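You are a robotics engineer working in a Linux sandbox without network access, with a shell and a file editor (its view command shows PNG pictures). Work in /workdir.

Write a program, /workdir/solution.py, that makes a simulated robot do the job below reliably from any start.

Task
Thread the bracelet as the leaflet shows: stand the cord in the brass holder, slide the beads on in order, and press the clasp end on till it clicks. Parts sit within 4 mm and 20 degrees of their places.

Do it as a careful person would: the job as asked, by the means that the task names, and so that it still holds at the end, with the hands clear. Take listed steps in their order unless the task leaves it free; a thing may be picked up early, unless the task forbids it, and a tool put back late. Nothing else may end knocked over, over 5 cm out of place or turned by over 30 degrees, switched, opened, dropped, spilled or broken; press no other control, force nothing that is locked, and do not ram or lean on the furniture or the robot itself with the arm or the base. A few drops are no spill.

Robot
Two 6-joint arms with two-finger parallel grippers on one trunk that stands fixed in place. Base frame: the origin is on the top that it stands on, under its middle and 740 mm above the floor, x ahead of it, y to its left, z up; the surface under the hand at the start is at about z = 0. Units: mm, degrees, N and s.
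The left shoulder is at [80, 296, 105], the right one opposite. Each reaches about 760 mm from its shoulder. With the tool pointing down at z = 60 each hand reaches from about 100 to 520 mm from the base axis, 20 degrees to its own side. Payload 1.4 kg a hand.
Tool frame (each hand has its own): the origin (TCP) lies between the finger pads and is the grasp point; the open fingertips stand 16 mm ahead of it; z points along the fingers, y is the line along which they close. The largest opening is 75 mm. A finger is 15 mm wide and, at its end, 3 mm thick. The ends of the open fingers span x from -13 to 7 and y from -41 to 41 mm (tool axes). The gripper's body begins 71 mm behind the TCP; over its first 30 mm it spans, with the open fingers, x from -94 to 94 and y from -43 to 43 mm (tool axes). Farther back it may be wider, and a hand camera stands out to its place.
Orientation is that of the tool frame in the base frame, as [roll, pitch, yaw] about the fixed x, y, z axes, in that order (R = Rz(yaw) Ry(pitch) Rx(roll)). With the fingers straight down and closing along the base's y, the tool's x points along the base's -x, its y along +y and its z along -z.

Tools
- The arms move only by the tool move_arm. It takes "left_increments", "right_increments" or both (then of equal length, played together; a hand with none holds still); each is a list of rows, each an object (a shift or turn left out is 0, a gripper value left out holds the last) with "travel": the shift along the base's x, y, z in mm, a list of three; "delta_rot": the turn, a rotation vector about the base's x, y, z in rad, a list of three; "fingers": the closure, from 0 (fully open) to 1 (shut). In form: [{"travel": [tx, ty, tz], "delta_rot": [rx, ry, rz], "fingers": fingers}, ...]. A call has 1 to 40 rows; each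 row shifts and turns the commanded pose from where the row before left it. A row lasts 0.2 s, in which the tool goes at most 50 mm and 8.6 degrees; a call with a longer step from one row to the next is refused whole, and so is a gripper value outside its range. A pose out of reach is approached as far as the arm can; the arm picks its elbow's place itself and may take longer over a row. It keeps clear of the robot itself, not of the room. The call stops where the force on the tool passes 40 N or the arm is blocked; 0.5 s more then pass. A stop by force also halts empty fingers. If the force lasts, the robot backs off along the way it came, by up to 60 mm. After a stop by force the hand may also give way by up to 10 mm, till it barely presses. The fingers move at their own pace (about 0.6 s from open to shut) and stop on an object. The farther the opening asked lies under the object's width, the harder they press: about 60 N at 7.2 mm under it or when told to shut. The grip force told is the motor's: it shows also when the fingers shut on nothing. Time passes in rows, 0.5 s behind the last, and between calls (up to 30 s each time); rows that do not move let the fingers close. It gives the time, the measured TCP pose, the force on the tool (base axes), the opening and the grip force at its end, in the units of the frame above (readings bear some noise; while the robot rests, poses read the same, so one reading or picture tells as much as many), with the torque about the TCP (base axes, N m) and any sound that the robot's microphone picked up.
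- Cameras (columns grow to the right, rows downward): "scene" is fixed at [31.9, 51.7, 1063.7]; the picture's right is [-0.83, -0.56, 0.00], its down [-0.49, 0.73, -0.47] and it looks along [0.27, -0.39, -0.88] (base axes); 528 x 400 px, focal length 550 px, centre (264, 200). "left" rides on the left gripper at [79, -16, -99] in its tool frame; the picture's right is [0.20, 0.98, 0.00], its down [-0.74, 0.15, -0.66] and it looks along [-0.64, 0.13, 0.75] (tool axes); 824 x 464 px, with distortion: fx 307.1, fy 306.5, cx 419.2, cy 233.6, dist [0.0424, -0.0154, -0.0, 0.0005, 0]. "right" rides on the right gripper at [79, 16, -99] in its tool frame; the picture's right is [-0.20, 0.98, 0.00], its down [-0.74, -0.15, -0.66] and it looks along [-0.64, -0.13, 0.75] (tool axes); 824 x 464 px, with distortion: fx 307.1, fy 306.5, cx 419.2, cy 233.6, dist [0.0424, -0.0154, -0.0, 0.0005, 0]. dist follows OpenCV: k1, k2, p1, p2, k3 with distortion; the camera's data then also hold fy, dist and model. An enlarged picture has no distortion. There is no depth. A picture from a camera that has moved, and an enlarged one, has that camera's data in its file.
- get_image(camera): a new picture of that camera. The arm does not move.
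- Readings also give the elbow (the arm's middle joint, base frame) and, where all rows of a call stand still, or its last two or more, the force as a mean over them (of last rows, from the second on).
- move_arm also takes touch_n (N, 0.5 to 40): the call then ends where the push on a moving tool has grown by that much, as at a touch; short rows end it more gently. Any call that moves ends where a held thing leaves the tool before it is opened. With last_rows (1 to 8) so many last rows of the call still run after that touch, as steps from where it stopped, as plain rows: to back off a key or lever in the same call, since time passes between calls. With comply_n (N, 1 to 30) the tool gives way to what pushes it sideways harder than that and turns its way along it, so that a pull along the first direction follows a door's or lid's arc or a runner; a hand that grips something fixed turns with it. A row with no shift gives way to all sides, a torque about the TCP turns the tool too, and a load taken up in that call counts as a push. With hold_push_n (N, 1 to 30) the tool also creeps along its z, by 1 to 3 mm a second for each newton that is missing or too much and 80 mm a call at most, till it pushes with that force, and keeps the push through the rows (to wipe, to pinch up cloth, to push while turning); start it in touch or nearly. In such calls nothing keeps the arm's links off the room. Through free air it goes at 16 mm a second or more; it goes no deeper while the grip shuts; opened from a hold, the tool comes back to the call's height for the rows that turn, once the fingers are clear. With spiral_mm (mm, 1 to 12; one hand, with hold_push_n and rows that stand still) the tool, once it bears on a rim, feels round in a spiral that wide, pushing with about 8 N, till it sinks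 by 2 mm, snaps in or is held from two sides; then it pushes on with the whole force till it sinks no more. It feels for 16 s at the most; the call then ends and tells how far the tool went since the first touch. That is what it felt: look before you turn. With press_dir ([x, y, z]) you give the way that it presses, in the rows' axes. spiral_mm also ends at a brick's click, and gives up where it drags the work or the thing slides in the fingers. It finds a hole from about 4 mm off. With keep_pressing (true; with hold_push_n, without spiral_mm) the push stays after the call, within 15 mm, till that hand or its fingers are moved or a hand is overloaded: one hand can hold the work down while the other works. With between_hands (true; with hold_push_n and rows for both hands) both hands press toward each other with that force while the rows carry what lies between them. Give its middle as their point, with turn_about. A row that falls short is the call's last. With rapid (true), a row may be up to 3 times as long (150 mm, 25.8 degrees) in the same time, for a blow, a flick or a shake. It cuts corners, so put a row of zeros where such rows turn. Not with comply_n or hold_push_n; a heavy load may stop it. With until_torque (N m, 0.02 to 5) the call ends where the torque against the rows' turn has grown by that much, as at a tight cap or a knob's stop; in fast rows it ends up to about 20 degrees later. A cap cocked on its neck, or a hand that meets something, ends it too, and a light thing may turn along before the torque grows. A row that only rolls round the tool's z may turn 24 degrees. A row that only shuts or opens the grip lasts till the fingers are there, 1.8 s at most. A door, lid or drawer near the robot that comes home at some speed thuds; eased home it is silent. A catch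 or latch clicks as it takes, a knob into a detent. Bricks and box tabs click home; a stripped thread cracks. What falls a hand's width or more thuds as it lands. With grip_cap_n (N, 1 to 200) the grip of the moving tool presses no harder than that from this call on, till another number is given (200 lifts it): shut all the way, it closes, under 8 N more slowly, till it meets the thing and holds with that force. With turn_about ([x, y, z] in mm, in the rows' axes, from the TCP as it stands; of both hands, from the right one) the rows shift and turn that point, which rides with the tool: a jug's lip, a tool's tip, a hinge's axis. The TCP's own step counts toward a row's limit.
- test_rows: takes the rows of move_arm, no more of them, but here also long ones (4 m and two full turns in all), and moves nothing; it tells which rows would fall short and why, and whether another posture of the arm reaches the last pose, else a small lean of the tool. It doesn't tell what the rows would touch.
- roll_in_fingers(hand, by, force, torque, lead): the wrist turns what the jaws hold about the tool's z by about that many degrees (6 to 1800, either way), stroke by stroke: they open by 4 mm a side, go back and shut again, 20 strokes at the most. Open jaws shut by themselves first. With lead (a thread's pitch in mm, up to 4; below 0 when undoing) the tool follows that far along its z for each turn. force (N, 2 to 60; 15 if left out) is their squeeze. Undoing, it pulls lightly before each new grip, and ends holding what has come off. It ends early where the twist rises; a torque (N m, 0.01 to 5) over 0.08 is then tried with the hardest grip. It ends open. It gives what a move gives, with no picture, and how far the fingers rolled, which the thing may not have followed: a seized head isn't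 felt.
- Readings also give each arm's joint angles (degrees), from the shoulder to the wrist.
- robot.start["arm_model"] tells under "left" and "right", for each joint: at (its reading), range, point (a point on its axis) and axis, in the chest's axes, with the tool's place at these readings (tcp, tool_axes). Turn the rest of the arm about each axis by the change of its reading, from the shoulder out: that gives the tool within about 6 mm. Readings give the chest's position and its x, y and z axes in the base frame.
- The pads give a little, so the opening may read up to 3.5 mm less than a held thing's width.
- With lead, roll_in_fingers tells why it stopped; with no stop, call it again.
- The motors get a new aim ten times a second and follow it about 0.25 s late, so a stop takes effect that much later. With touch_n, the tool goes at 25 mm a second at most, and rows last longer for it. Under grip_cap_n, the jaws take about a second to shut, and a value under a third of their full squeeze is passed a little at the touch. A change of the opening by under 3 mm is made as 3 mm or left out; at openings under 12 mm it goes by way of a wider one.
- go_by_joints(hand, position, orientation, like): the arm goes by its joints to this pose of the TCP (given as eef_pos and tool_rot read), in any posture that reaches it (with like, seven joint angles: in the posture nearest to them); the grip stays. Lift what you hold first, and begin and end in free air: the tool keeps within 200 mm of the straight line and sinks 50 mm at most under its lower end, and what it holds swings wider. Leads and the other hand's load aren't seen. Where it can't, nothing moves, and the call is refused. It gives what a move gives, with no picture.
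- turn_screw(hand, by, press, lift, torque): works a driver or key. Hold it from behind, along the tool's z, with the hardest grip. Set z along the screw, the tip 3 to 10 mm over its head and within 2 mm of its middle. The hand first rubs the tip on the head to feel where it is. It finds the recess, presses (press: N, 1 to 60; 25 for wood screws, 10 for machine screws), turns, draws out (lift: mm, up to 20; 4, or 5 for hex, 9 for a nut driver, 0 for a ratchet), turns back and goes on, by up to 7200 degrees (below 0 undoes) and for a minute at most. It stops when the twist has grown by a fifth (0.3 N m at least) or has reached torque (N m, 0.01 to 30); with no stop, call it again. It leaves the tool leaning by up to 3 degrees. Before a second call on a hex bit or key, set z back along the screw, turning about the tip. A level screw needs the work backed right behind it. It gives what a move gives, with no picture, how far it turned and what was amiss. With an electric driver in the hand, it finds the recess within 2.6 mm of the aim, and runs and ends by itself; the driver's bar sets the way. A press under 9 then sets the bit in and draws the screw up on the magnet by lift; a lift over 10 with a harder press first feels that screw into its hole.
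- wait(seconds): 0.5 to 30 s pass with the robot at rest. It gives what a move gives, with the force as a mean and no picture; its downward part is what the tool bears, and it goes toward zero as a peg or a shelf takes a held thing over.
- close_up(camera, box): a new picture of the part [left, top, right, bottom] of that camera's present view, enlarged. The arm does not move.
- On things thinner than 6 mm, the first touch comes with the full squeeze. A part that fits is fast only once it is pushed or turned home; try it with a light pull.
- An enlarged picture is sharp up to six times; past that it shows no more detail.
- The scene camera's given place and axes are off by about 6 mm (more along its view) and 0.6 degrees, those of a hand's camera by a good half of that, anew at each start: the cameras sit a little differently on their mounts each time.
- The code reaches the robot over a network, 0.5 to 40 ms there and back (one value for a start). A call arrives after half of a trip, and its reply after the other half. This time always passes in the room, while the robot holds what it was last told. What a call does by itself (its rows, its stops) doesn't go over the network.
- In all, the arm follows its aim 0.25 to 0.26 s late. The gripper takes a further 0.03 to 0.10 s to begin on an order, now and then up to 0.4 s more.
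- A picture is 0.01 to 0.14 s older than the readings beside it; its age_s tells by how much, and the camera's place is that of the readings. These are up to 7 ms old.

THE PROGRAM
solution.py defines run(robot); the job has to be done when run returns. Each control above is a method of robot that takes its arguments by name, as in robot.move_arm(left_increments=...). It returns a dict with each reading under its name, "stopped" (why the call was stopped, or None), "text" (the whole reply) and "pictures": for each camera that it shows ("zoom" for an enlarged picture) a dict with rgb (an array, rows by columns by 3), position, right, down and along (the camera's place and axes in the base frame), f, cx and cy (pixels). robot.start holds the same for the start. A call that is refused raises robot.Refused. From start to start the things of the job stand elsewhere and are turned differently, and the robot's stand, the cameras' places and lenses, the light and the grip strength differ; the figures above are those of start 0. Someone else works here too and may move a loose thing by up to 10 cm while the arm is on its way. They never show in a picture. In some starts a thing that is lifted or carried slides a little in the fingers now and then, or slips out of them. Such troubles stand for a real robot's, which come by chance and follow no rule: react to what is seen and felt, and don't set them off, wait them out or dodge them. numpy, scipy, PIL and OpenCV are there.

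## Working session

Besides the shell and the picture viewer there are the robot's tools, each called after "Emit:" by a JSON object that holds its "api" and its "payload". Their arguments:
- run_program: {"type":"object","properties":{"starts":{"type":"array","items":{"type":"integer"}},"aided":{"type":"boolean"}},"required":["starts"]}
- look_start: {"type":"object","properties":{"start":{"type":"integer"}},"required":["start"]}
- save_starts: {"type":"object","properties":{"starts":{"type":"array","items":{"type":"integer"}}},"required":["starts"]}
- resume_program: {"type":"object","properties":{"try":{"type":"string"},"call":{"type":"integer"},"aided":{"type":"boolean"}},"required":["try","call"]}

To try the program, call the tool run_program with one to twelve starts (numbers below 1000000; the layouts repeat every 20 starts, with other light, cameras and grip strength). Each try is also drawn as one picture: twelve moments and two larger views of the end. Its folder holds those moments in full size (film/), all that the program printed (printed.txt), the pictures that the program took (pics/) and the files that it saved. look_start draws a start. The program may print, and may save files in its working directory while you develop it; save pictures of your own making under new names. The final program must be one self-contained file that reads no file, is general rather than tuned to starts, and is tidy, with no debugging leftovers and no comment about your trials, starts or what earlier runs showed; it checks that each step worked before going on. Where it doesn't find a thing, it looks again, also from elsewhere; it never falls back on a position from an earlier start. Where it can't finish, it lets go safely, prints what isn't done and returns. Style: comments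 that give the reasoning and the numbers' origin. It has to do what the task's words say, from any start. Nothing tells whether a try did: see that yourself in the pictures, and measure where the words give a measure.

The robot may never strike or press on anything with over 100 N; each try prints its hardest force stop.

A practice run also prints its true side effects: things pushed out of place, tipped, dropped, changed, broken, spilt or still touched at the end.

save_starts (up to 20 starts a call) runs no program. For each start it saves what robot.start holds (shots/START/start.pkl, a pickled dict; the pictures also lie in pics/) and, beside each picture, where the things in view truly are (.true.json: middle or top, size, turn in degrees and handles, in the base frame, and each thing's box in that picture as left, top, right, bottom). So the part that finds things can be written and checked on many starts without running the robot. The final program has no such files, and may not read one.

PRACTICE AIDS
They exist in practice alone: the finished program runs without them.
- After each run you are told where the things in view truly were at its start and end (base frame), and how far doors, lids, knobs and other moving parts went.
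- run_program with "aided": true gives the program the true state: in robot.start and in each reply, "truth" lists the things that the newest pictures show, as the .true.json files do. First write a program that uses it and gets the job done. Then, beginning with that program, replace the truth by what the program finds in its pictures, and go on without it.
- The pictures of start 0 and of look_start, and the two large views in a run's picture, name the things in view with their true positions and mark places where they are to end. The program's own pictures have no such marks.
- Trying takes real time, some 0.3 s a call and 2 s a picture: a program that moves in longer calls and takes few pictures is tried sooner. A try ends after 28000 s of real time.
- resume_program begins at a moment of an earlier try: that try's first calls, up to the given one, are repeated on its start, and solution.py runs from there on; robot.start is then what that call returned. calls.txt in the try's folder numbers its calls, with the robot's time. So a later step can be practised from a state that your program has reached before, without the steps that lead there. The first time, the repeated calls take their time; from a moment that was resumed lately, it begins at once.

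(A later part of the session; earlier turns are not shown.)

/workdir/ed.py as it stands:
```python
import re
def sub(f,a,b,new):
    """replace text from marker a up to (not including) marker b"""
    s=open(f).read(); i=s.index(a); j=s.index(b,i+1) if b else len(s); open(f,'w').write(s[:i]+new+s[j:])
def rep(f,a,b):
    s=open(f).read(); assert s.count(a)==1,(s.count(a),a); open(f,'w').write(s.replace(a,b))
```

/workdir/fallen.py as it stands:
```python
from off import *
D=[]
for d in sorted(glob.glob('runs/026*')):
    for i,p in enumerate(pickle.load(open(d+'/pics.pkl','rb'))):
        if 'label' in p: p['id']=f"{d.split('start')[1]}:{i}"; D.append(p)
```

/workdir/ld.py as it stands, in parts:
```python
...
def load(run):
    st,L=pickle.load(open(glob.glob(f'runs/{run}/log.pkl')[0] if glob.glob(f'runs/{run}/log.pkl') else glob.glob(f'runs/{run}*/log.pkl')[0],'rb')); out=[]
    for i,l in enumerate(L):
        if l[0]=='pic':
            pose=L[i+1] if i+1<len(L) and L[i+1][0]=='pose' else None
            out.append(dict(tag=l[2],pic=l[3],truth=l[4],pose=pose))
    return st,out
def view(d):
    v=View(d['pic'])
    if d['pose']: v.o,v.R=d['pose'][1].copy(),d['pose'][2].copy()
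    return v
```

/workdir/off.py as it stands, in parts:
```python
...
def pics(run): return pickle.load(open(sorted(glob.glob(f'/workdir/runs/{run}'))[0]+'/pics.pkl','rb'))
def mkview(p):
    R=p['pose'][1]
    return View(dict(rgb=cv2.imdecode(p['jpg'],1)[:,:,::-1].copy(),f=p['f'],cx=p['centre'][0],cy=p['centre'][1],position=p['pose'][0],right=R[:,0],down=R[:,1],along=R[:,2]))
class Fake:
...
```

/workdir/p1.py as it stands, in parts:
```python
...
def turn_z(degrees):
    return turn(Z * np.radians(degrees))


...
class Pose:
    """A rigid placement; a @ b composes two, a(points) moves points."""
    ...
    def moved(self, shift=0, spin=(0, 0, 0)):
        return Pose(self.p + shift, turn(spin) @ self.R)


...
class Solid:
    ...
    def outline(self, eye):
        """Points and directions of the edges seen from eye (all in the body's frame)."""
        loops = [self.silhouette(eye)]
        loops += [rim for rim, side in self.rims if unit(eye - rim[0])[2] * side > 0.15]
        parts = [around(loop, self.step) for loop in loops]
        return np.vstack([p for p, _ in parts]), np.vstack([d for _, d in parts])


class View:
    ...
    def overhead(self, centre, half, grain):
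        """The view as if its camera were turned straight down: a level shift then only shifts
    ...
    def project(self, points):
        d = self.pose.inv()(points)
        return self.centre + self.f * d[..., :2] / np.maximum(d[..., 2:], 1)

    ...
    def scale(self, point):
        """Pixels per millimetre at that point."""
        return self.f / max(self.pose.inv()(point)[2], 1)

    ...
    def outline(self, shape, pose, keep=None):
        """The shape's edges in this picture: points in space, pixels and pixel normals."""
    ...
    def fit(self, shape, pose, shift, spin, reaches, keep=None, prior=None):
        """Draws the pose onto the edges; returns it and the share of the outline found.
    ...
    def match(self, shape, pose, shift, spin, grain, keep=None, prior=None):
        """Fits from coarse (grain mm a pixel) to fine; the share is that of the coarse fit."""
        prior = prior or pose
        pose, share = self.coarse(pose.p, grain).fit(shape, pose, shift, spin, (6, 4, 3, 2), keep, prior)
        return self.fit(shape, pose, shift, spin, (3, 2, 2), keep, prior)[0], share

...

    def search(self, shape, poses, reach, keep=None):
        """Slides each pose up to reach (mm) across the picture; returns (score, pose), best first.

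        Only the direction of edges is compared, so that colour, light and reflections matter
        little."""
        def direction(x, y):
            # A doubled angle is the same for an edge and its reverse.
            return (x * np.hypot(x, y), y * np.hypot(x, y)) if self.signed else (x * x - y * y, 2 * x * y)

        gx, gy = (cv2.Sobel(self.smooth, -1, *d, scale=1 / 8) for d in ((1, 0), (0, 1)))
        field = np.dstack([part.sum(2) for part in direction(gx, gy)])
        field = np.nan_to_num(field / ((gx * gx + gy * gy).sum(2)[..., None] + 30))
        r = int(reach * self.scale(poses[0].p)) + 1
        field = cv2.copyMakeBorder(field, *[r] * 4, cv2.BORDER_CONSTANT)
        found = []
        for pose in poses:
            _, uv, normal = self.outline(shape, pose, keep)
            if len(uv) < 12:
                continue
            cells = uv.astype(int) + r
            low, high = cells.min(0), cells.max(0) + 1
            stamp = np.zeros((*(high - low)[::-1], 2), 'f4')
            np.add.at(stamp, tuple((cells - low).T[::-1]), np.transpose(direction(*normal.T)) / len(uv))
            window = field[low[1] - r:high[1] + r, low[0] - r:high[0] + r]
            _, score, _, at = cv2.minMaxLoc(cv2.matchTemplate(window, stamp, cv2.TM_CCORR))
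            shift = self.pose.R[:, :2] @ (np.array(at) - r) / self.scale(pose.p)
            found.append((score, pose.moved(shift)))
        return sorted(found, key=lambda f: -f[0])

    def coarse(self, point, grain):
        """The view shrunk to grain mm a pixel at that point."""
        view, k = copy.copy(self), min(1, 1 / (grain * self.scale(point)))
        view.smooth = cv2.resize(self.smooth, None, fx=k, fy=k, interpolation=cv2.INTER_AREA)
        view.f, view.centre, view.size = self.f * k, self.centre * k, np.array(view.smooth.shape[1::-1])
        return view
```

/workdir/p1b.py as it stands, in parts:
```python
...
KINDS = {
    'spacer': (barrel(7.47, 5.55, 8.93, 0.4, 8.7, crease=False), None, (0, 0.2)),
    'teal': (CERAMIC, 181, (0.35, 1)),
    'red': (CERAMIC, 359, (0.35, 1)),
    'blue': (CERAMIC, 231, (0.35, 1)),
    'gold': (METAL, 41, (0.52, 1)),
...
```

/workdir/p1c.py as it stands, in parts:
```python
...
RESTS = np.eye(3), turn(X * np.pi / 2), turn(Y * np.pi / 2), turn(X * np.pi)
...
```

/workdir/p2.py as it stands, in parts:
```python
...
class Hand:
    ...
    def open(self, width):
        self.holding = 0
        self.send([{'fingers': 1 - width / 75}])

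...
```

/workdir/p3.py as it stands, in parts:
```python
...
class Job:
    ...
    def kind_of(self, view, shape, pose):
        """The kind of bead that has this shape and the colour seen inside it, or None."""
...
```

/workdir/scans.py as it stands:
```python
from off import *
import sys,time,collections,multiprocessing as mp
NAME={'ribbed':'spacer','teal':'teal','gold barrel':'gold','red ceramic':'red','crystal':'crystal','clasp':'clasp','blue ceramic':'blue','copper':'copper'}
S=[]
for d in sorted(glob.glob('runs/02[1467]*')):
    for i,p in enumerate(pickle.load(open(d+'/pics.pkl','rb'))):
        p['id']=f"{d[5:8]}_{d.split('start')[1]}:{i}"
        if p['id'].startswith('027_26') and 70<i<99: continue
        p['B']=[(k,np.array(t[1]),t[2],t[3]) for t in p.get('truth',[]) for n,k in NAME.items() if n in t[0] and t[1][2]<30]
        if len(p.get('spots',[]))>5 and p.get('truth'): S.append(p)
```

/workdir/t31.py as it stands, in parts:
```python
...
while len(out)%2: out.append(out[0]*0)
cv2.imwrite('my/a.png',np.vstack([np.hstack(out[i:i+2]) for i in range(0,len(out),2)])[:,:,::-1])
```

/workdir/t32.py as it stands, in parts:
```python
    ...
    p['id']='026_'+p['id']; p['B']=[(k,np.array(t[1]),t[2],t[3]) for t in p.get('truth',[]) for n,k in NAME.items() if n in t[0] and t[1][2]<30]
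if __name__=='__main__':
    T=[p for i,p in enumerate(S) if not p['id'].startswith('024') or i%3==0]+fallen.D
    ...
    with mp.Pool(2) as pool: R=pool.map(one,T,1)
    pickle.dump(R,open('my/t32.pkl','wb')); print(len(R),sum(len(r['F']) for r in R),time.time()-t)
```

```bash
cd /workdir && cat /tmp/bash_jobs.1000/b1a77df1de9e/stdout; cat > t35.py <<'E'
from off import *
import collections,sys
R=pickle.load(open('my/t32.pkl','rb'))
# label: T true kind+rest, W wrong kind/rest on a real bead, G ghost
for r in R:
    F=r['F']; B=r['B']
    strong=[f for f in F if 1.5*f['s35']+.5*f['share']>1.5]
    d=[min((f['p']-c for k,c,_,_ in B if k==f['kind']),key=np.linalg.norm,default=np.full(3,99)) for f in strong]; d=[x for x in d if np.linalg.norm(x)<28]
    off=np.median(d,0)*[1,1,0] if d else np.zeros(3); tol=9 if d else 22
    for f in F:
        near=[(np.hypot(*(f['p']-off-c)[:2]),i) for i,(k,c,y,t) in enumerate(B)]
        dist,i=min(near,default=(99,0)); f['bead']=i if dist<tol+6 else None
        if f['bead'] is None: f['lab']='G' if f['kind'] not in ('blue','copper') else 'S'; continue
        k,c,y,t=B[i]; h=KINDS[k][0].half
        rest=0 if t==0 or (t==180 and k!='clasp') else 3 if t==180 else 1
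        if rest==1 and min(abs(c[2]-s-h[0]) for s in (0,4))<min(abs(c[2]-s-h[1]) for s in (0,4)): rest=2
        f['truerest']=rest; f['lab']='T' if k==f['kind'] and rest==f['rest'] and dist<tol else 'W'
def report(merit,show=6):
    T=collections.defaultdict(list); G=collections.defaultdict(list); lost=[]
    for r in R:
        by=collections.defaultdict(list)
        for f in r['F']:
            f['m']=merit(f)
            if f['lab']=='G' and f['p'][2]<25: G[f['kind']].append((f['m'],r['id'],f['rest']))
            elif f['bead'] is not None: by[f['bead']].append(f)
        for i,fs in by.items():
            t=[f for f in fs if f['lab']=='T']
            if t:
                t=max(t,key=lambda f:f['m']); b=max(fs,key=lambda f:f['m']); T[t['kind'],t['rest']].append(t['m'])
                if b is not t: lost.append(f"{r['id'][1:]} {t['kind'][:2]}{t['rest']}<{b['kind'][:2]}{b['rest']} {b['m']:.2f}")
    for k in sorted(T): print(k,len(T[k]),np.percentile(T[k],[0,5,20,50]).round(2).tolist(),end='; ')
    print()
    for k in sorted(G):
        g=sorted(G[k])[::-1]; seen=set(); g=[x for x in g if not(x[1] in seen or seen.add(x[1]))]
        print('ghost',k,[f'{m:.2f} {i[1:]} r{r}' for m,i,r in g[:show]])
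    print(len(lost),'lost',lost[:30])
if __name__=='__main__':
    report(lambda f:1.5*f['s35']+.5*f['share']-.06*(f['rest']>0)-abs(f['dz'])/100)
E
python t35.py
```

```text
292 6045 1218.2303667068481
('blue', 0) 14 [1.53, 1.58, 1.63, 1.69]; ('clasp', 0) 30 [1.44, 1.51, 1.56, 1.62]; ('clasp', 1) 19 [0.84, 1.0, 1.3, 1.62]; ('clasp', 2) 14 [1.17, 1.34, 1.5, 1.63]; ('clasp', 3) 4 [1.27, 1.28, 1.29, 1.33]; ('copper', 0) 11 [1.64, 1.65, 1.67, 1.7]; ('crystal', 0) 42 [0.98, 1.05, 1.31, 1.41]; ('crystal', 1) 29 [0.92, 0.96, 1.14, 1.29]; ('gold', 0) 78 [1.51, 1.67, 1.74, 1.79]; ('gold', 1) 1 [1.36, 1.36, 1.36, 1.36]; ('gold', 2) 7 [1.14, 1.24, 1.5, 1.59]; ('red', 0) 81 [1.55, 1.66, 1.71, 1.76]; ('red', 1) 20 [1.3, 1.38, 1.43, 1.58]; ('spacer', 0) 103 [1.22, 1.57, 1.64, 1.72]; ('spacer', 1) 22 [0.78, 0.79, 1.03, 1.25]; ('spacer', 2) 7 [0.66, 0.69, 0.75, 0.79]; ('teal', 0) 78 [1.56, 1.68, 1.77, 1.8]; 
ghost clasp ['1.15 26_7:50 r1', '1.02 26_10:41 r1', '0.97 27_26:100 r0', '0.93 27_26:63 r1', '0.92 21_36:45 r1', '0.91 24_13:26 r1']
ghost crystal ['1.24 26_13:17 r2', '1.22 26_13:7 r2', '1.19 26_13:35 r2', '1.19 27_34:6 r1', '1.18 24_3:55 r1', '1.15 26_13:22 r2']
ghost gold ['0.98 24_3:125 r1', '0.94 24_7:80 r1', '0.94 24_3:128 r1', '0.90 24_3:95 r1', '0.86 21_21:95 r2', '0.82 24_7:58 r2']
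ghost red ['0.76 24_3:101 r2', '0.72 21_36:7 r2', '0.70 24_7:58 r0', '0.69 27_26:70 r1', '0.69 26_13:26 r2', '0.67 26_7:23 r2']
ghost spacer ['1.25 26_13:30 r2', '1.09 21_39:7 r1', '1.05 21_39:6 r1', '1.02 27_26:100 r1', '0.99 27_26:7 r1', '0.98 21_32:7 r2']
ghost teal ['0.81 21_36:7 r1', '0.79 27_55:6 r1']
29 lost ['21_36:45 cr0<cr0 1.41', '24_3:131 cr1<cr2 1.23', '24_7:21 cl3<sp0 1.51', '24_7:34 cl3<sp0 1.35', '24_7:61 cl3<sp0 1.53', '26_13:27 cr0<go0 1.23', '27_26:7 cr0<go0 1.12', '27_26:64 cr0<go0 1.09', '27_26:69 cr0<go0 1.19', '26_10:43 cr1<cr2 1.26', '26_10:46 cr1<cr2 1.09', '26_10:57 cl1<cl0 1.29', '26_10:59 cl1<cl2 1.09', '26_10:60 cl1<cl2 1.01', '26_13:55 sp1<sp0 1.12', '26_13:56 sp1<sp0 1.19', '26_13:76 sp1<cl0 1.06', '26_13:77 sp1<sp0 1.05', '26_13:79 sp1<sp0 0.97', '26_13:80 sp1<sp2 1.13', '26_13:81 sp1<sp2 1.09', '26_13:82 sp1<sp2 1.32', '26_7:44 sp2<sp1 1.61', '26_7:45 sp2<sp1 1.49', '26_7:46 sp2<sp1 1.50', '26_7:47 sp2<sp1 1.53', '26_7:48 sp2<sp1 1.47', '26_7:49 sp2<sp1 1.37', '26_7:50 sp2<sp1 1.54']
```

```bash
cd /workdir && cat > t36.py <<'E'
from t35 import *
print({r['id']:r['label'][1].tolist() for r in R if r['id'] in('026_7:44','026_13:55','026_13:76','026_10:59')})
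for k in ('crystal','spacer','clasp','gold'):
  for lab in 'TWG':
    F=[f for r in R for f in r['F'] if f['kind']==k and f['lab']==lab and (lab=='T' or f['s35']>.35)]
    if F: print(k,lab,len(F),*[f"{n} {np.percentile([g(f) for f in F],[2,10,50,90,98]).round(2).tolist()}" for n,g in (('in',lambda f:f['busy'][0]),('out',lambda f:f['busy'][1]),('sat',lambda f:f['col'][1]),('s0',lambda f:f['s0']))])
d=lambda f:-.06*(f['rest']>0)-abs(f['dz'])/100
report(lambda f:1.5*f['m35']+.5*f['share']+d(f),3)
report(lambda f:.75*f['m35']+.75*f['m55']+.5*f['share']+d(f),3)
E
python t36.py
```

```text
{'026_10:59': [328.0, -317.0, 6.0], '026_13:55': [239.0, -34.0, 9.0], '026_13:76': [315.0, -245.0, 5.0], '026_7:44': [347.0, -191.0, 13.0]}
crystal T 93 in [0.41, 0.48, 0.58, 0.85, 0.86] out [0.02, 0.02, 0.05, 0.24, 0.31] sat [0.27, 0.3, 0.35, 0.38, 0.42] s0 [0.38, 0.48, 0.65, 0.71, 0.78]
crystal W 255 in [0.19, 0.22, 0.32, 0.8, 0.88] out [0.04, 0.1, 0.2, 0.3, 0.41] sat [0.14, 0.21, 0.3, 0.4, 0.48] s0 [0.32, 0.35, 0.46, 0.57, 0.61]
crystal G 177 in [0.04, 0.07, 0.23, 0.4, 0.46] out [0.09, 0.12, 0.2, 0.29, 0.33] sat [0.13, 0.16, 0.33, 0.48, 0.5] s0 [0.31, 0.32, 0.37, 0.45, 0.6]
spacer T 191 in [0.47, 0.52, 0.61, 0.69, 0.76] out [0.04, 0.06, 0.09, 0.22, 0.29] sat [0.02, 0.03, 0.05, 0.08, 0.13] s0 [0.34, 0.4, 0.73, 0.81, 0.85]
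spacer W 510 in [0.35, 0.42, 0.57, 0.67, 0.77] out [0.05, 0.07, 0.14, 0.31, 0.41] sat [0.01, 0.02, 0.04, 0.1, 0.17] s0 [0.34, 0.39, 0.47, 0.56, 0.64]
spacer G 210 in [0.04, 0.07, 0.13, 0.3, 0.45] out [0.08, 0.09, 0.18, 0.29, 0.35] sat [0.0, 0.01, 0.04, 0.16, 0.21] s0 [0.31, 0.34, 0.41, 0.49, 0.54]
clasp T 95 in [0.32, 0.39, 0.46, 0.55, 0.59] out [0.03, 0.04, 0.11, 0.25, 0.3] sat [0.01, 0.02, 0.04, 0.11, 0.13] s0 [0.37, 0.44, 0.68, 0.77, 0.8]
clasp W 835 in [0.25, 0.38, 0.59, 0.68, 0.76] out [0.02, 0.03, 0.07, 0.25, 0.32] sat [0.01, 0.02, 0.04, 0.1, 0.15] s0 [0.34, 0.39, 0.48, 0.63, 0.71]
clasp G 263 in [0.01, 0.03, 0.1, 0.24, 0.34] out [0.06, 0.08, 0.22, 0.3, 0.34] sat [0.0, 0.01, 0.04, 0.15, 0.19] s0 [0.31, 0.33, 0.39, 0.47, 0.51]
gold T 135 in [0.22, 0.32, 0.46, 0.57, 0.61] out [0.03, 0.04, 0.07, 0.12, 0.2] sat [0.63, 0.69, 0.75, 0.79, 0.8] s0 [0.37, 0.48, 0.88, 0.91, 0.93]
gold W 263 in [0.2, 0.27, 0.45, 0.58, 0.63] out [0.03, 0.05, 0.11, 0.19, 0.24] sat [0.49, 0.59, 0.73, 0.78, 0.8] s0 [0.41, 0.49, 0.62, 0.71, 0.74]
gold G 30 in [0.01, 0.01, 0.23, 0.27, 0.3] out [0.15, 0.17, 0.23, 0.28, 0.3] sat [0.62, 0.69, 0.71, 0.73, 0.75] s0 [0.36, 0.37, 0.41, 0.5, 0.51]
('blue', 0) 14 [1.53, 1.58, 1.63, 1.69]; ('clasp', 0) 30 [1.43, 1.46, 1.5, 1.57]; ('clasp', 1) 19 [0.78, 1.0, 1.33, 1.51]; ('clasp', 2) 14 [1.13, 1.24, 1.39, 1.51]; ('clasp', 3) 4 [1.26, 1.26, 1.26, 1.29]; ('copper', 0) 11 [1.64, 1.65, 1.67, 1.7]; ('crystal', 0) 42 [0.97, 1.03, 1.23, 1.34]; ('crystal', 1) 29 [0.82, 0.9, 1.05, 1.22]; ('gold', 0) 78 [1.51, 1.67, 1.74, 1.79]; ('gold', 1) 1 [1.36, 1.36, 1.36, 1.36]; ('gold', 2) 7 [1.14, 1.24, 1.5, 1.59]; ('red', 0) 81 [1.55, 1.66, 1.71, 1.76]; ('red', 1) 20 [1.3, 1.38, 1.43, 1.58]; ('spacer', 0) 103 [1.18, 1.47, 1.54, 1.6]; ('spacer', 1) 22 [0.68, 0.77, 0.94, 1.05];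 ('spacer', 2) 7 [0.72, 0.73, 0.75, 0.82]; ('teal', 0) 78 [1.56, 1.68, 1.77, 1.8]; 
ghost clasp ['1.15 26_7:50 r1', '0.92 24_3:52 r1', '0.92 24_13:26 r1']
ghost crystal ['1.22 27_34:6 r1', '1.20 26_13:17 r2', '1.19 26_13:7 r2']
ghost gold ['0.98 24_3:125 r1', '0.94 24_7:80 r1', '0.94 24_3:128 r1']
ghost red ['0.76 24_3:101 r2', '0.72 21_36:7 r2', '0.70 24_7:58 r0']
ghost spacer ['1.02 26_13:30 r2', '0.98 21_39:6 r1', '0.97 27_26:100 r1']
ghost teal ['0.81 21_36:7 r1', '0.79 27_55:6 r1']
35 lost ['21_36:45 cr0<cr0 1.39', '24_3:131 cr1<cr2 1.25', '24_7:21 cl3<sp0 1.34', '24_7:37 cr0<go0 1.45', '24_7:61 cl3<sp0 1.38', '26_13:22 cr0<go0 1.05', '26_13:22 sp0<cl3 1.73', '26_13:27 cr0<go0 1.23', '27_26:7 cr0<go0 1.12', '27_26:64 cr0<go0 1.09', '27_26:69 cr0<go0 1.19', '27_26:100 cr0<go0 1.36', '27_55:7 cr0<go0 1.34', '26_10:46 cr1<cr2 1.05', '26_10:49 cr1<cr2 1.08', '26_10:57 cl1<cl0 1.27', '26_10:60 cl1<cl2 0.98', '26_13:55 sp1<sp0 1.01', '26_13:56 sp1<sp0 1.16', '26_13:57 sp1<sp0 1.13', '26_13:59 sp1<sp0 1.11', '26_13:76 sp1<cl0 1.08', '26_13:77 sp1<sp0 1.08', '26_13:79 sp1<sp0 0.95', '26_13:80 sp1<sp2 1.03', '26_13:81 sp1<sp0 1.01', '26_13:82 sp1<sp2 1.11', '26_7:44 sp2<sp1 1.48', '26_7:45 sp2<sp1 1.37', '26_7:46 sp2<sp1 1.32']
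('blue', 0) 14 [1.57, 1.61, 1.67, 1.72]; ('clasp', 0) 30 [1.41, 1.47, 1.5, 1.56]; ('clasp', 1) 19 [0.85, 1.04, 1.34, 1.51]; ('clasp', 2) 14 [1.15, 1.24, 1.4, 1.5]; ('clasp', 3) 4 [1.22, 1.22, 1.23, 1.27]; ('copper', 0) 11 [1.67, 1.68, 1.69, 1.71]; ('crystal', 0) 42 [1.03, 1.1, 1.3, 1.4]; ('crystal', 1) 29 [0.83, 0.93, 1.09, 1.25]; ('gold', 0) 78 [1.51, 1.68, 1.75, 1.81]; ('gold', 1) 1 [1.36, 1.36, 1.36, 1.36]; ('gold', 2) 7 [1.19, 1.27, 1.49, 1.59]; ('red', 0) 81 [1.57, 1.69, 1.74, 1.78]; ('red', 1) 20 [1.32, 1.4, 1.46, 1.58]; ('spacer', 0) 103 [1.16, 1.47, 1.52, 1.59]; ('spacer', 1) 22 [0.69, 0.78, 0.93, 1.03]; ('spacer', 2) 7 [0.74, 0.75, 0.78, 0.84]; ('teal', 0) 78 [1.59, 1.7, 1.79, 1.81]; 
ghost clasp ['1.17 26_7:50 r1', '0.95 24_3:52 r1', '0.93 24_13:26 r1']
ghost crystal ['1.22 27_34:6 r1', '1.21 26_13:17 r2', '1.20 26_13:7 r2']
ghost gold ['0.98 24_3:125 r1', '0.96 24_7:80 r1', '0.94 24_3:128 r1']
ghost red ['0.78 24_3:101 r2', '0.76 21_36:7 r2', '0.72 24_7:58 r0']
ghost spacer ['1.03 21_39:6 r1', '1.03 26_13:30 r2', '0.99 21_32:7 r2']
ghost teal ['0.85 27_55:6 r1', '0.85 21_36:7 r1']
36 lost ['21_36:45 cr0<cr0 1.42', '24_3:131 cr1<cr2 1.25', '24_7:21 cl3<sp0 1.34', '24_7:34 cl3<sp0 1.26', '24_7:37 cr0<go0 1.45', '24_7:61 cl3<sp0 1.38', '24_7:83 sp1<sp0 1.13', '26_13:22 sp0<cl3 1.74', '26_13:27 cr0<go0 1.24', '27_26:7 cr0<go0 1.18', '27_26:64 cr0<go0 1.15', '27_26:69 cr0<go0 1.25', '26_10:46 cr1<cr2 1.07', '26_10:49 cr1<cr2 1.14', '26_10:57 cl1<cl0 1.30', '26_10:60 cl1<cl2 1.03', '26_13:55 sp1<sp0 1.07', '26_13:56 sp1<sp0 1.17', '26_13:57 sp1<sp0 1.18', '26_13:59 sp1<sp0 1.13', '26_13:60 sp1<sp0 1.12', '26_13:76 sp1<cl0 1.11', '26_13:77 sp1<sp0 1.06', '26_13:78 sp1<sp2 1.03', '26_13:79 sp1<sp0 0.95', '26_13:80 sp1<sp2 1.04', '26_13:81 sp1<sp0 1.04', '26_13:82 sp1<sp2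 1.06', '26_31:42 re1<re2 1.50', '26_7:44 sp2<sp1 1.43']
```

```bash
cd /workdir && cat > t37.py <<'E'
from t35 import *
import fallen
out=[]
for i in sys.argv[1].split():
    run,n=i.split(':'); a,b=run.split('_'); p=pics(f'0{a}_start{b}')[int(n)]; v=mkview(p); r=[r for r in R if r['id']=='0'+i][0]
    k=r['label'][0] if r['label'] else sys.argv[2]
    F=[f for f in r['F'] if f['lab']=='T' and f['kind']==k]; f=max(F,key=lambda f:f['s35'])
    uv=v.project(f['p']); h=17*v.scale(f['p']); M=np.array([[120/h,0,120-(uv[0]-.5)*120/h],[0,120/h,120-(uv[1]-.5)*120/h]])
    im=cv2.warpAffine(v.rgb,M,(240,240),flags=cv2.INTER_CUBIC)
    for u in v.outline(KINDS[k][0],Pose(f['p'],f['R']))[1]: cv2.circle(im,tuple(int(x) for x in (u-uv)*120/h+120),1,(255,0,0),-1)
    cv2.putText(im,f"{i} s0 {f['s0']:.2f} s{f['s35']:.2f} sh{f['share']:.2f}",(2,12),0,.42,(0,0,255),1); out.append(im)
while len(out)%6: out.append(out[0]*0)
cv2.imwrite('my/a.png',np.vstack([np.hstack(out[i:i+6]) for i in range(0,len(out),6)])[:,:,::-1])
E
python t37.py '26_13:55 26_13:56 26_13:57 26_13:76 26_13:77 26_13:79 26_7:44 26_7:45 26_10:57 26_10:60 26_10:43 26_10:47 27_26:7 27_26:64 26_13:27 27_55:7 24_3:131 27_26:69' crystal
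```

```text
(no output)
```

View /workdir/my/a.png

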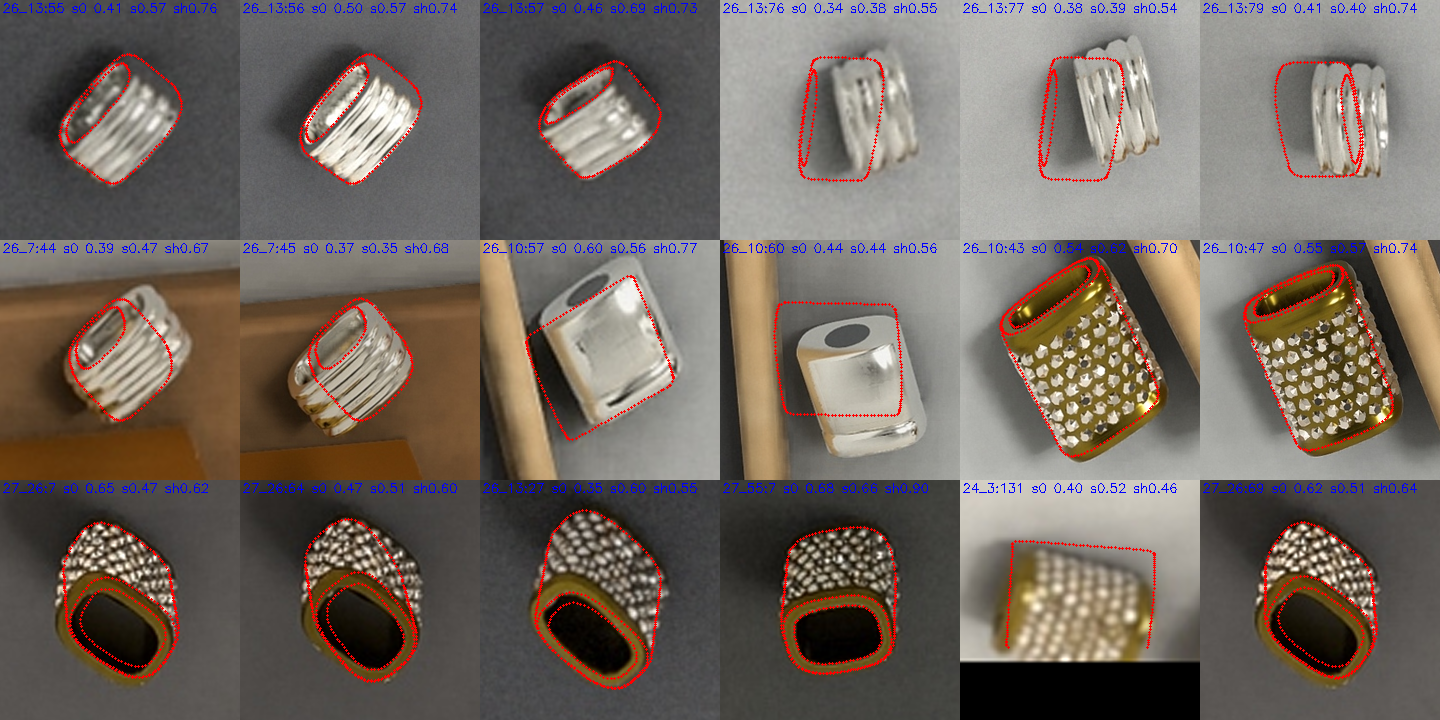

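```bash
cd /workdir && cat > t38.py <<'E'
from off import *
out=[]
for d in ('027_start55','027_start40','027_start44','027_start59'):
    P=pics(d); t=open(f'runs/{d}/trace.txt').read()
    c=[p for p in P if any(m[0]=='crystal' and m[1]>.6 for m in p['marks']) and p['f']>1500 and 'spots' in p][:1]
    for p in c:
        v=mkview(p); m=max([m for m in p['marks'] if m[0]=='crystal'],key=lambda m:m[1]); uv=v.project(m[2]); h=15*v.scale(m[2])
        M=np.array([[180/h,0,180-(uv[0]-.5)*180/h],[0,180/h,180-(uv[1]-.5)*180/h]]); im=cv2.warpAffine(v.rgb,M,(360,360),flags=cv2.INTER_CUBIC); im=np.clip(255*(im/255.)**.6,0,255).astype('u1')
        for u in v.outline(KINDS['crystal'][0],Pose(m[2],m[3]))[1]: cv2.circle(im,tuple(int(x) for x in (u-uv)*180/h+180),1,(255,0,0),-1)
        cv2.putText(im,f'{m[1]:.2f} z{m[2][2]:.1f}',(2,15),0,.5,(0,0,255),1); out.append(im)
cv2.imwrite('my/a.png',np.hstack(out)[:,:,::-1])
E
python t38.py
```

```text
(no output)
```

View /workdir/my/a.png

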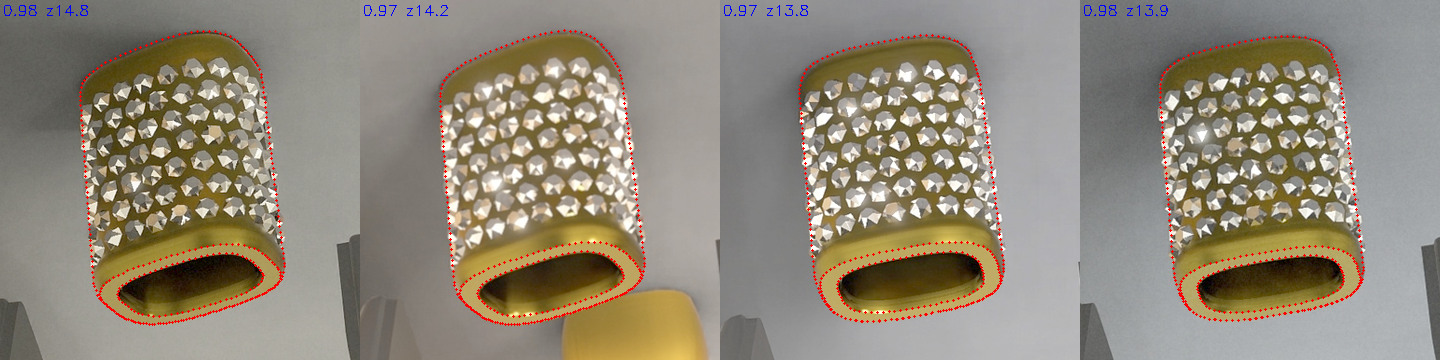

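```bash
cd /workdir && python - <<'E'
from ed import *
sub('p1.py','    def search(','    def coarse(','''    def search(self, shape, poses, reach, keep=None, texture=0):
        """Slides each pose up to reach (mm) across the picture; returns (score, pose), best first.

        Only the direction of edges is compared, so that colour, light and reflections matter
        little. With texture, that weight goes to edges of any kind inside the outline and none
        just outside it, which tells a shiny thing from its shadow."""
        def direction(x, y):
            # A doubled angle is the same for an edge and its reverse.
            return (x * np.hypot(x, y), y * np.hypot(x, y)) if self.signed else (x * x - y * y, 2 * x * y)

        gx, gy = (cv2.Sobel(self.smooth, -1, *d, scale=1 / 8) for d in ((1, 0), (0, 1)))
        energy, scale = (gx * gx + gy * gy).sum(2), self.scale(poses[0].p)
        field = [part.sum(2) / (energy + 30) for part in direction(gx, gy)] + [energy / (energy + 100)]
        r, rim = int(reach * scale) + 1, int(3 * scale) + 1
        field = cv2.copyMakeBorder(np.nan_to_num(np.dstack(field)), *[r + rim] * 4, cv2.BORDER_CONSTANT)
        found = []
        for pose in poses:
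            _, uv, normal = self.outline(shape, pose, keep)
            if len(uv) < 12:
                continue
            cells = uv.astype('i4') + r + rim
            low, high = cells.min(0) - rim, cells.max(0) + 1 + rim
            stamp = np.zeros((*(high - low)[::-1], 3), 'f4')
            np.add.at(stamp[..., :2], tuple((cells - low).T[::-1]), np.transpose(direction(*normal.T)) / len(uv))
            if texture:
                outside = cv2.fillConvexPoly(np.ones(stamp.shape[:2], 'u1'), cv2.convexHull(cells - low), 0)
                gap = cv2.distanceTransform(outside, cv2.DIST_L2, 3) / scale
                inner, outer = gap == 0, (gap > 1) & (gap < 3)
                stamp[..., 2] = texture * (inner / inner.sum() - outer / outer.sum())
            window = field[low[1] - r:high[1] + r, low[0] - r:high[0] + r]
            _, score, _, at = cv2.minMaxLoc(cv2.matchTemplate(window, stamp, cv2.TM_CCORR))
            shift = self.pose.R[:, :2] @ (np.array(at) - r) / self.scale(pose.p)
            found.append((score, pose.moved(shift)))
        return sorted(found, key=lambda f: -f[0])

''')
E
cat > t39.py <<'E'
from scans import *
import fallen,os
W=float(sys.argv[1])
OLD={r['id']:r for r in pickle.load(open('my/t32.pkl','rb'))}
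def cands(j,view,spot,reach):
    top,finds=view.overhead(spot+7*Z,reach+25,0.5),[]
    for shape in dict.fromkeys(shape for shape,_,_ in KINDS.values()):
        has_top=shape is KINDS['clasp'][0]
        for ri,rest in enumerate(RESTS[:3+has_top]):
            middle,lying=spot+abs(rest[2])@shape.half*Z,abs(rest[2,2])<0.5
            poses=[Pose(middle,turn_z(yaw)@rest) for yaw in range(0,360 if has_top and lying else 180,15)]
            for s0,guess in top.search(shape,poses,reach,texture=W)[:1]:
                kind=s0>0.3+.25*W and j.kind_of(view,shape,guess)
                if kind:
                    fine=view.coarse(guess.p,.35)
                    def sc(p,w): return max([0]+[s for s,_ in fine.search(shape,[p],0,texture=w)])
                    alts=[]
                    for pose,share in (view.match(shape,guess,5,(1.5,1.5,10),0.3),fine.fit(shape,guess,(4,4,2),(1.5,1.5,8),(3,3,2,2))):
                        e=sc(pose,0); alts.append(dict(p=pose.p,R=pose.R,share=share,s35=e,tex=sc(pose,1)-e,dz=pose.p[2]-middle[2]))
                    finds.append(dict(kind=kind,rest=ri,s0=s0,alts=alts,**alts[0]))
    return finds
def one(p):
    j=Job(Fake(3)); j.white=p['white']; v=mkview(p)
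    spots=p.get('spots') or [(np.array([*p['label'][1][:2],0 if p['label'][1][2]<KINDS[p['label'][0]][0].half.max()+.9 else 3]),22)]
    if 'spots' in p and p['id'] not in FULL:
        F=[f for f in OLD[p['id']]['F'] if f['kind'] in('crystal','clasp','spacer') and f['s35']>.45 and f['busy'][0]-f['busy'][1]>.3]
        spots=[s for i,s in enumerate(spots) if any(np.argmin([np.linalg.norm((q-f['p'])[:2]) for q,_ in spots])==i for f in F)]
    return dict(id=p['id'],B=p['B'],label=p.get('label'),F=[f for s,r in spots for f in cands(j,v,s,r)])
for p in fallen.D:
    p['id']='026_'+p['id']; p['B']=[(k,np.array(t[1]),t[2],t[3]) for t in p.get('truth',[]) for n,k in NAME.items() if n in t[0] and t[1][2]<30]
FULL='027_26:100 026_13:17 026_13:30 027_34:6 021_39:7 024_3:55 027_26:7 024_13:26'.split()
T=[p for p in S if p['id'] in OLD]+fallen.D
t=time.time()
with mp.Pool(2) as pool: R=pool.map(one,T,1)
pickle.dump(R,open(f'my/t39_{W}.pkl','wb')); print(len(R),sum(len(r['F']) for r in R),time.time()-t)
E
export OMP_NUM_THREADS=1 OPENBLAS_NUM_THREADS=1; python t39.py 0.7
sed -i "s#^R=pickle.load(open('my/t32.pkl','rb'))#import os; R=pickle.load(open(os.environ.get('PK','my/t32.pkl'),'rb'))#" t35.py
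cat > t40.py <<'E'
from t35 import *
d=lambda f,a:-.06*(f['rest']>0)-abs(a['dz'])/100
for a,b,c,alts in ((1.5,.5,.7,[0]),(1.5,.5,.7,[0,1]),(1.5,.5,1.5,[0,1])):
    print('==',a,b,c,alts); report(lambda f:max(a*x['s35']+b*x['share']+c*x['tex']+d(f,x) for x in [f['alts'][i] for i in alts]),3)
E
PK=my/t39_0.7.pkl python t40.py
```

```text
292 2317 384.70996165275574
== 1.5 0.5 0.7 [0]
('blue', 0) 1 [2.02, 2.02, 2.02, 2.02]; ('clasp', 0) 30 [1.73, 1.76, 1.81, 1.89]; ('clasp', 1) 14 [1.02, 1.39, 1.75, 1.87]; ('clasp', 2) 14 [1.46, 1.58, 1.68, 1.84]; ('clasp', 3) 4 [1.53, 1.54, 1.56, 1.6]; ('copper', 0) 1 [1.99, 1.99, 1.99, 1.99]; ('crystal', 0) 40 [1.24, 1.35, 1.69, 1.74]; ('crystal', 1) 29 [1.17, 1.32, 1.45, 1.7]; ('gold', 0) 17 [1.77, 1.85, 1.91, 2.0]; ('gold', 1) 1 [1.52, 1.52, 1.52, 1.52]; ('gold', 2) 7 [1.31, 1.41, 1.66, 1.74]; ('red', 0) 10 [1.75, 1.77, 1.85, 1.98]; ('red', 1) 20 [1.42, 1.5, 1.54, 1.71]; ('spacer', 0) 102 [1.56, 1.94, 2.03, 2.13]; ('spacer', 1) 26 [1.33, 1.39, 1.5, 1.61]; ('spacer', 2) 7 [0.8, 0.87, 1.04, 1.13]; ('teal', 0) 8 [1.83, 1.85, 1.91, 2.0]; 
ghost clasp ['1.29 26_10:41 r1', '1.21 27_29:6 r3', '1.17 21_36:45 r0']
ghost crystal ['1.42 26_13:17 r2', '1.35 21_36:6 r0', '1.32 26_13:22 r2']
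ghost spacer ['1.94 27_26:69 r0', '1.53 26_13:30 r2', '1.50 21_36:6 r1']
21 lost ['24_13:32 cl1<sp0 1.16', '24_3:131 cr1<cr2 1.39', '24_7:21 cl3<sp0 1.82', '24_7:34 cl3<sp0 1.66', '24_7:48 cl3<sp0 1.53', '24_7:61 cl3<sp0 1.83', '26_10:42 cr1<cr2 1.43', '26_10:56 sp1<sp0 1.41', '26_13:55 sp1<sp0 1.52', '26_13:56 sp1<sp0 1.61', '26_13:76 sp1<sp2 1.63', '26_13:80 sp1<sp2 1.61', '26_13:82 sp1<sp2 1.50', '26_3:41 sp0<cl1 1.62', '26_7:44 sp2<sp1 1.97', '26_7:45 sp2<sp1 1.88', '26_7:46 sp2<sp1 1.90', '26_7:47 sp2<sp1 2.02', '26_7:48 sp2<sp1 1.84', '26_7:49 sp2<sp1 1.96', '26_7:50 sp2<sp1 1.58']
== 1.5 0.5 0.7 [0, 1]
('blue', 0) 1 [2.05, 2.05, 2.05, 2.05]; ('clasp', 0) 30 [1.73, 1.76, 1.82, 1.9]; ('clasp', 1) 14 [1.14, 1.43, 1.76, 1.88]; ('clasp', 2) 14 [1.59, 1.65, 1.76, 1.84]; ('clasp', 3) 4 [1.53, 1.54, 1.56, 1.62]; ('copper', 0) 1 [1.99, 1.99, 1.99, 1.99]; ('crystal', 0) 40 [1.36, 1.54, 1.72, 1.82]; ('crystal', 1) 29 [1.18, 1.33, 1.48, 1.71]; ('gold', 0) 17 [1.78, 1.86, 1.91, 2.01]; ('gold', 1) 1 [1.55, 1.55, 1.55, 1.55]; ('gold', 2) 7 [1.33, 1.44, 1.69, 1.74]; ('red', 0) 10 [1.78, 1.8, 1.87, 1.99]; ('red', 1) 20 [1.46, 1.52, 1.54, 1.72]; ('spacer', 0) 102 [1.57, 1.96, 2.04, 2.14]; ('spacer', 1) 26 [1.33, 1.44, 1.5, 1.66]; ('spacer', 2) 7 [1.03, 1.05, 1.12, 1.23]; ('teal', 0) 8 [1.84, 1.86, 1.91, 2.02]; 
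ghost clasp ['1.37 26_10:41 r1', '1.24 27_29:6 r3', '1.18 21_36:6 r1']
ghost crystal ['1.47 21_36:6 r0', '1.43 26_13:17 r2', '1.32 26_13:22 r2']
ghost spacer ['1.94 27_26:69 r0', '1.58 26_13:30 r2', '1.51 21_36:6 r1']
20 lost ['24_13:32 cl1<sp0 1.16', '24_3:131 cr1<cr2 1.42', '24_7:21 cl3<sp0 1.82', '24_7:34 cl3<sp0 1.66', '24_7:48 cl3<sp0 1.58', '24_7:61 cl3<sp0 1.83', '26_10:42 cr1<cr2 1.43', '26_10:56 sp1<sp0 1.42', '26_13:55 sp1<sp0 1.54', '26_13:76 sp1<sp2 1.65', '26_13:80 sp1<sp2 1.66', '26_13:82 sp1<sp2 1.57', '26_3:41 sp0<cl1 1.70', '26_7:44 sp2<sp1 1.97', '26_7:45 sp2<sp1 1.91', '26_7:46 sp2<sp1 1.94', '26_7:47 sp2<sp1 2.02', '26_7:48 sp2<sp1 1.86', '26_7:49 sp2<sp1 1.96', '26_7:50 sp2<sp1 1.63']
== 1.5 0.5 1.5 [0, 1]
('blue', 0) 1 [2.34, 2.34, 2.34, 2.34]; ('clasp', 0) 30 [2.01, 2.05, 2.1, 2.22]; ('clasp', 1) 14 [1.39, 1.66, 1.98, 2.12]; ('clasp', 2) 14 [1.82, 1.88, 1.96, 2.07]; ('clasp', 3) 4 [1.83, 1.84, 1.87, 1.93]; ('copper', 0) 1 [2.26, 2.26, 2.26, 2.26]; ('crystal', 0) 40 [1.7, 1.98, 2.12, 2.26]; ('crystal', 1) 29 [1.45, 1.61, 1.88, 2.11]; ('gold', 0) 17 [2.05, 2.05, 2.08, 2.29]; ('gold', 1) 1 [1.76, 1.76, 1.76, 1.76]; ('gold', 2) 7 [1.53, 1.64, 1.89, 1.94]; ('red', 0) 10 [2.01, 2.03, 2.09, 2.23]; ('red', 1) 20 [1.61, 1.64, 1.68, 1.84]; ('spacer', 0) 102 [1.93, 2.38, 2.48, 2.6]; ('spacer', 1) 26 [1.53, 1.76, 1.89, 2.02]; ('spacer', 2) 7 [1.39, 1.41, 1.46, 1.55]; ('teal', 0) 8 [2.04, 2.06, 2.11, 2.23]; 
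ghost clasp ['1.72 26_10:41 r1', '1.64 27_29:6 r3', '1.60 21_36:6 r1']
ghost crystal ['1.82 21_36:6 r0', '1.63 26_13:17 r2', '1.52 26_13:22 r2']
ghost spacer ['2.38 27_26:69 r0', '1.94 26_13:30 r2', '1.89 21_36:6 r1']
20 lost ['24_13:32 cl1<sp1 1.41', '24_3:131 cr1<cr2 1.60', '24_7:21 cl3<sp0 2.18', '24_7:34 cl3<sp0 2.03', '24_7:48 cl3<sp0 1.91', '24_7:61 cl3<sp0 2.18', '26_10:46 cr1<cr0 1.63', '26_10:56 sp1<sp0 1.58', '26_13:55 sp1<sp0 2.01', '26_13:76 sp1<sp2 1.90', '26_13:80 sp1<sp2 1.95', '26_13:82 sp1<sp2 1.83', '26_3:41 sp0<cl1 2.19', '26_7:44 sp2<sp1 2.38', '26_7:45 sp2<sp1 2.36', '26_7:46 sp2<sp1 2.41', '26_7:47 sp2<sp1 2.53', '26_7:48 sp2<sp1 2.29', '26_7:49 sp2<sp1 2.44', '26_7:50 sp2<sp1 2.01']
```

```bash
cd /workdir && cat > t40.py <<'E'
from t35 import *
d=lambda f,a:-.06*(f['rest']>0)-abs(a['dz'])/100
for a,b,c,alts in ((1.5,.5,1.05,[1]),(1.5,.5,1.05,[0,1])):
    print('==',a,b,c,alts); report(lambda f:max(a*x['s35']+b*x['share']+c*x['tex']+d(f,x) for x in [f['alts'][i] for i in alts]),0)
E
PK=my/t39_0.7.pkl python t40.py | grep -v ghost | sed "s/'26_7:4.*//"
```

```text
== 1.5 0.5 1.05 [1]
('blue', 0) 1 [2.18, 2.18, 2.18, 2.18]; ('clasp', 0) 30 [1.7, 1.86, 1.93, 2.04]; ('clasp', 1) 14 [1.25, 1.52, 1.84, 1.98]; ('clasp', 2) 14 [1.35, 1.57, 1.8, 1.95]; ('clasp', 3) 4 [1.64, 1.65, 1.66, 1.73]; ('copper', 0) 1 [2.1, 2.1, 2.1, 2.1]; ('crystal', 0) 40 [1.51, 1.71, 1.88, 2.0]; ('crystal', 1) 29 [1.29, 1.42, 1.63, 1.88]; ('gold', 0) 17 [1.9, 1.93, 1.99, 2.12]; ('gold', 1) 1 [1.65, 1.65, 1.65, 1.65]; ('gold', 2) 7 [1.42, 1.52, 1.77, 1.8]; ('red', 0) 10 [1.9, 1.9, 1.96, 2.09]; ('red', 1) 20 [1.48, 1.52, 1.59, 1.72]; ('spacer', 0) 102 [1.71, 2.07, 2.23, 2.33]; ('spacer', 1) 26 [1.35, 1.51, 1.62, 1.77]; ('spacer', 2) 7 [1.19, 1.21, 1.27, 1.37]; ('teal', 0) 8 [1.93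, 1.95, 2.0, 2.11]; 
21 lost ['24_13:32 cl1<sp1 1.27', '24_3:131 cr1<cr2 1.50', '24_7:21 cl3<sp0 1.98', '24_7:34 cl3<sp0 1.81', '24_7:48 cl3<sp0 1.72', '24_7:61 cl3<sp0 1.97', '26_10:56 sp1<sp0 1.49', '26_13:55 sp1<sp0 1.75', '26_13:57 sp1<sp0 1.79', '26_13:76 sp1<sp2 1.76', '26_13:77 sp1<cl0 1.59', '26_13:80 sp1<sp2 1.79', '26_13:82 sp1<sp2 1.68', '26_3:41 sp0<cl1 1.91', 
== 1.5 0.5 1.05 [0, 1]
('blue', 0) 1 [2.18, 2.18, 2.18, 2.18]; ('clasp', 0) 30 [1.87, 1.88, 1.94, 2.04]; ('clasp', 1) 14 [1.25, 1.53, 1.85, 1.98]; ('clasp', 2) 14 [1.69, 1.75, 1.85, 1.95]; ('clasp', 3) 4 [1.66, 1.67, 1.7, 1.75]; ('copper', 0) 1 [2.11, 2.11, 2.11, 2.11]; ('crystal', 0) 40 [1.51, 1.73, 1.89, 2.01]; ('crystal', 1) 29 [1.29, 1.45, 1.66, 1.88]; ('gold', 0) 17 [1.9, 1.94, 1.99, 2.12]; ('gold', 1) 1 [1.65, 1.65, 1.65, 1.65]; ('gold', 2) 7 [1.42, 1.52, 1.78, 1.83]; ('red', 0) 10 [1.9, 1.9, 1.96, 2.09]; ('red', 1) 20 [1.52, 1.59, 1.6, 1.77]; ('spacer', 0) 102 [1.72, 2.15, 2.24, 2.34]; ('spacer', 1) 26 [1.42, 1.58, 1.69, 1.83]; ('spacer', 2) 7 [1.19, 1.21, 1.27, 1.37]; ('teal', 0) 8 [1.93, 1.95, 2.0, 2.11]; 
19 lost ['24_13:32 cl1<sp1 1.27', '24_3:131 cr1<cr2 1.50', '24_7:21 cl3<sp0 1.98', '24_7:34 cl3<sp0 1.82', '24_7:48 cl3<sp0 1.72', '24_7:61 cl3<sp0 1.98', '26_10:56 sp1<sp0 1.49', '26_13:55 sp1<sp0 1.75', '26_13:76 sp1<sp2 1.76', '26_13:80 sp1<sp2 1.79', '26_13:82 sp1<sp2 1.68', '26_3:41 sp0<cl1 1.91', 
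```

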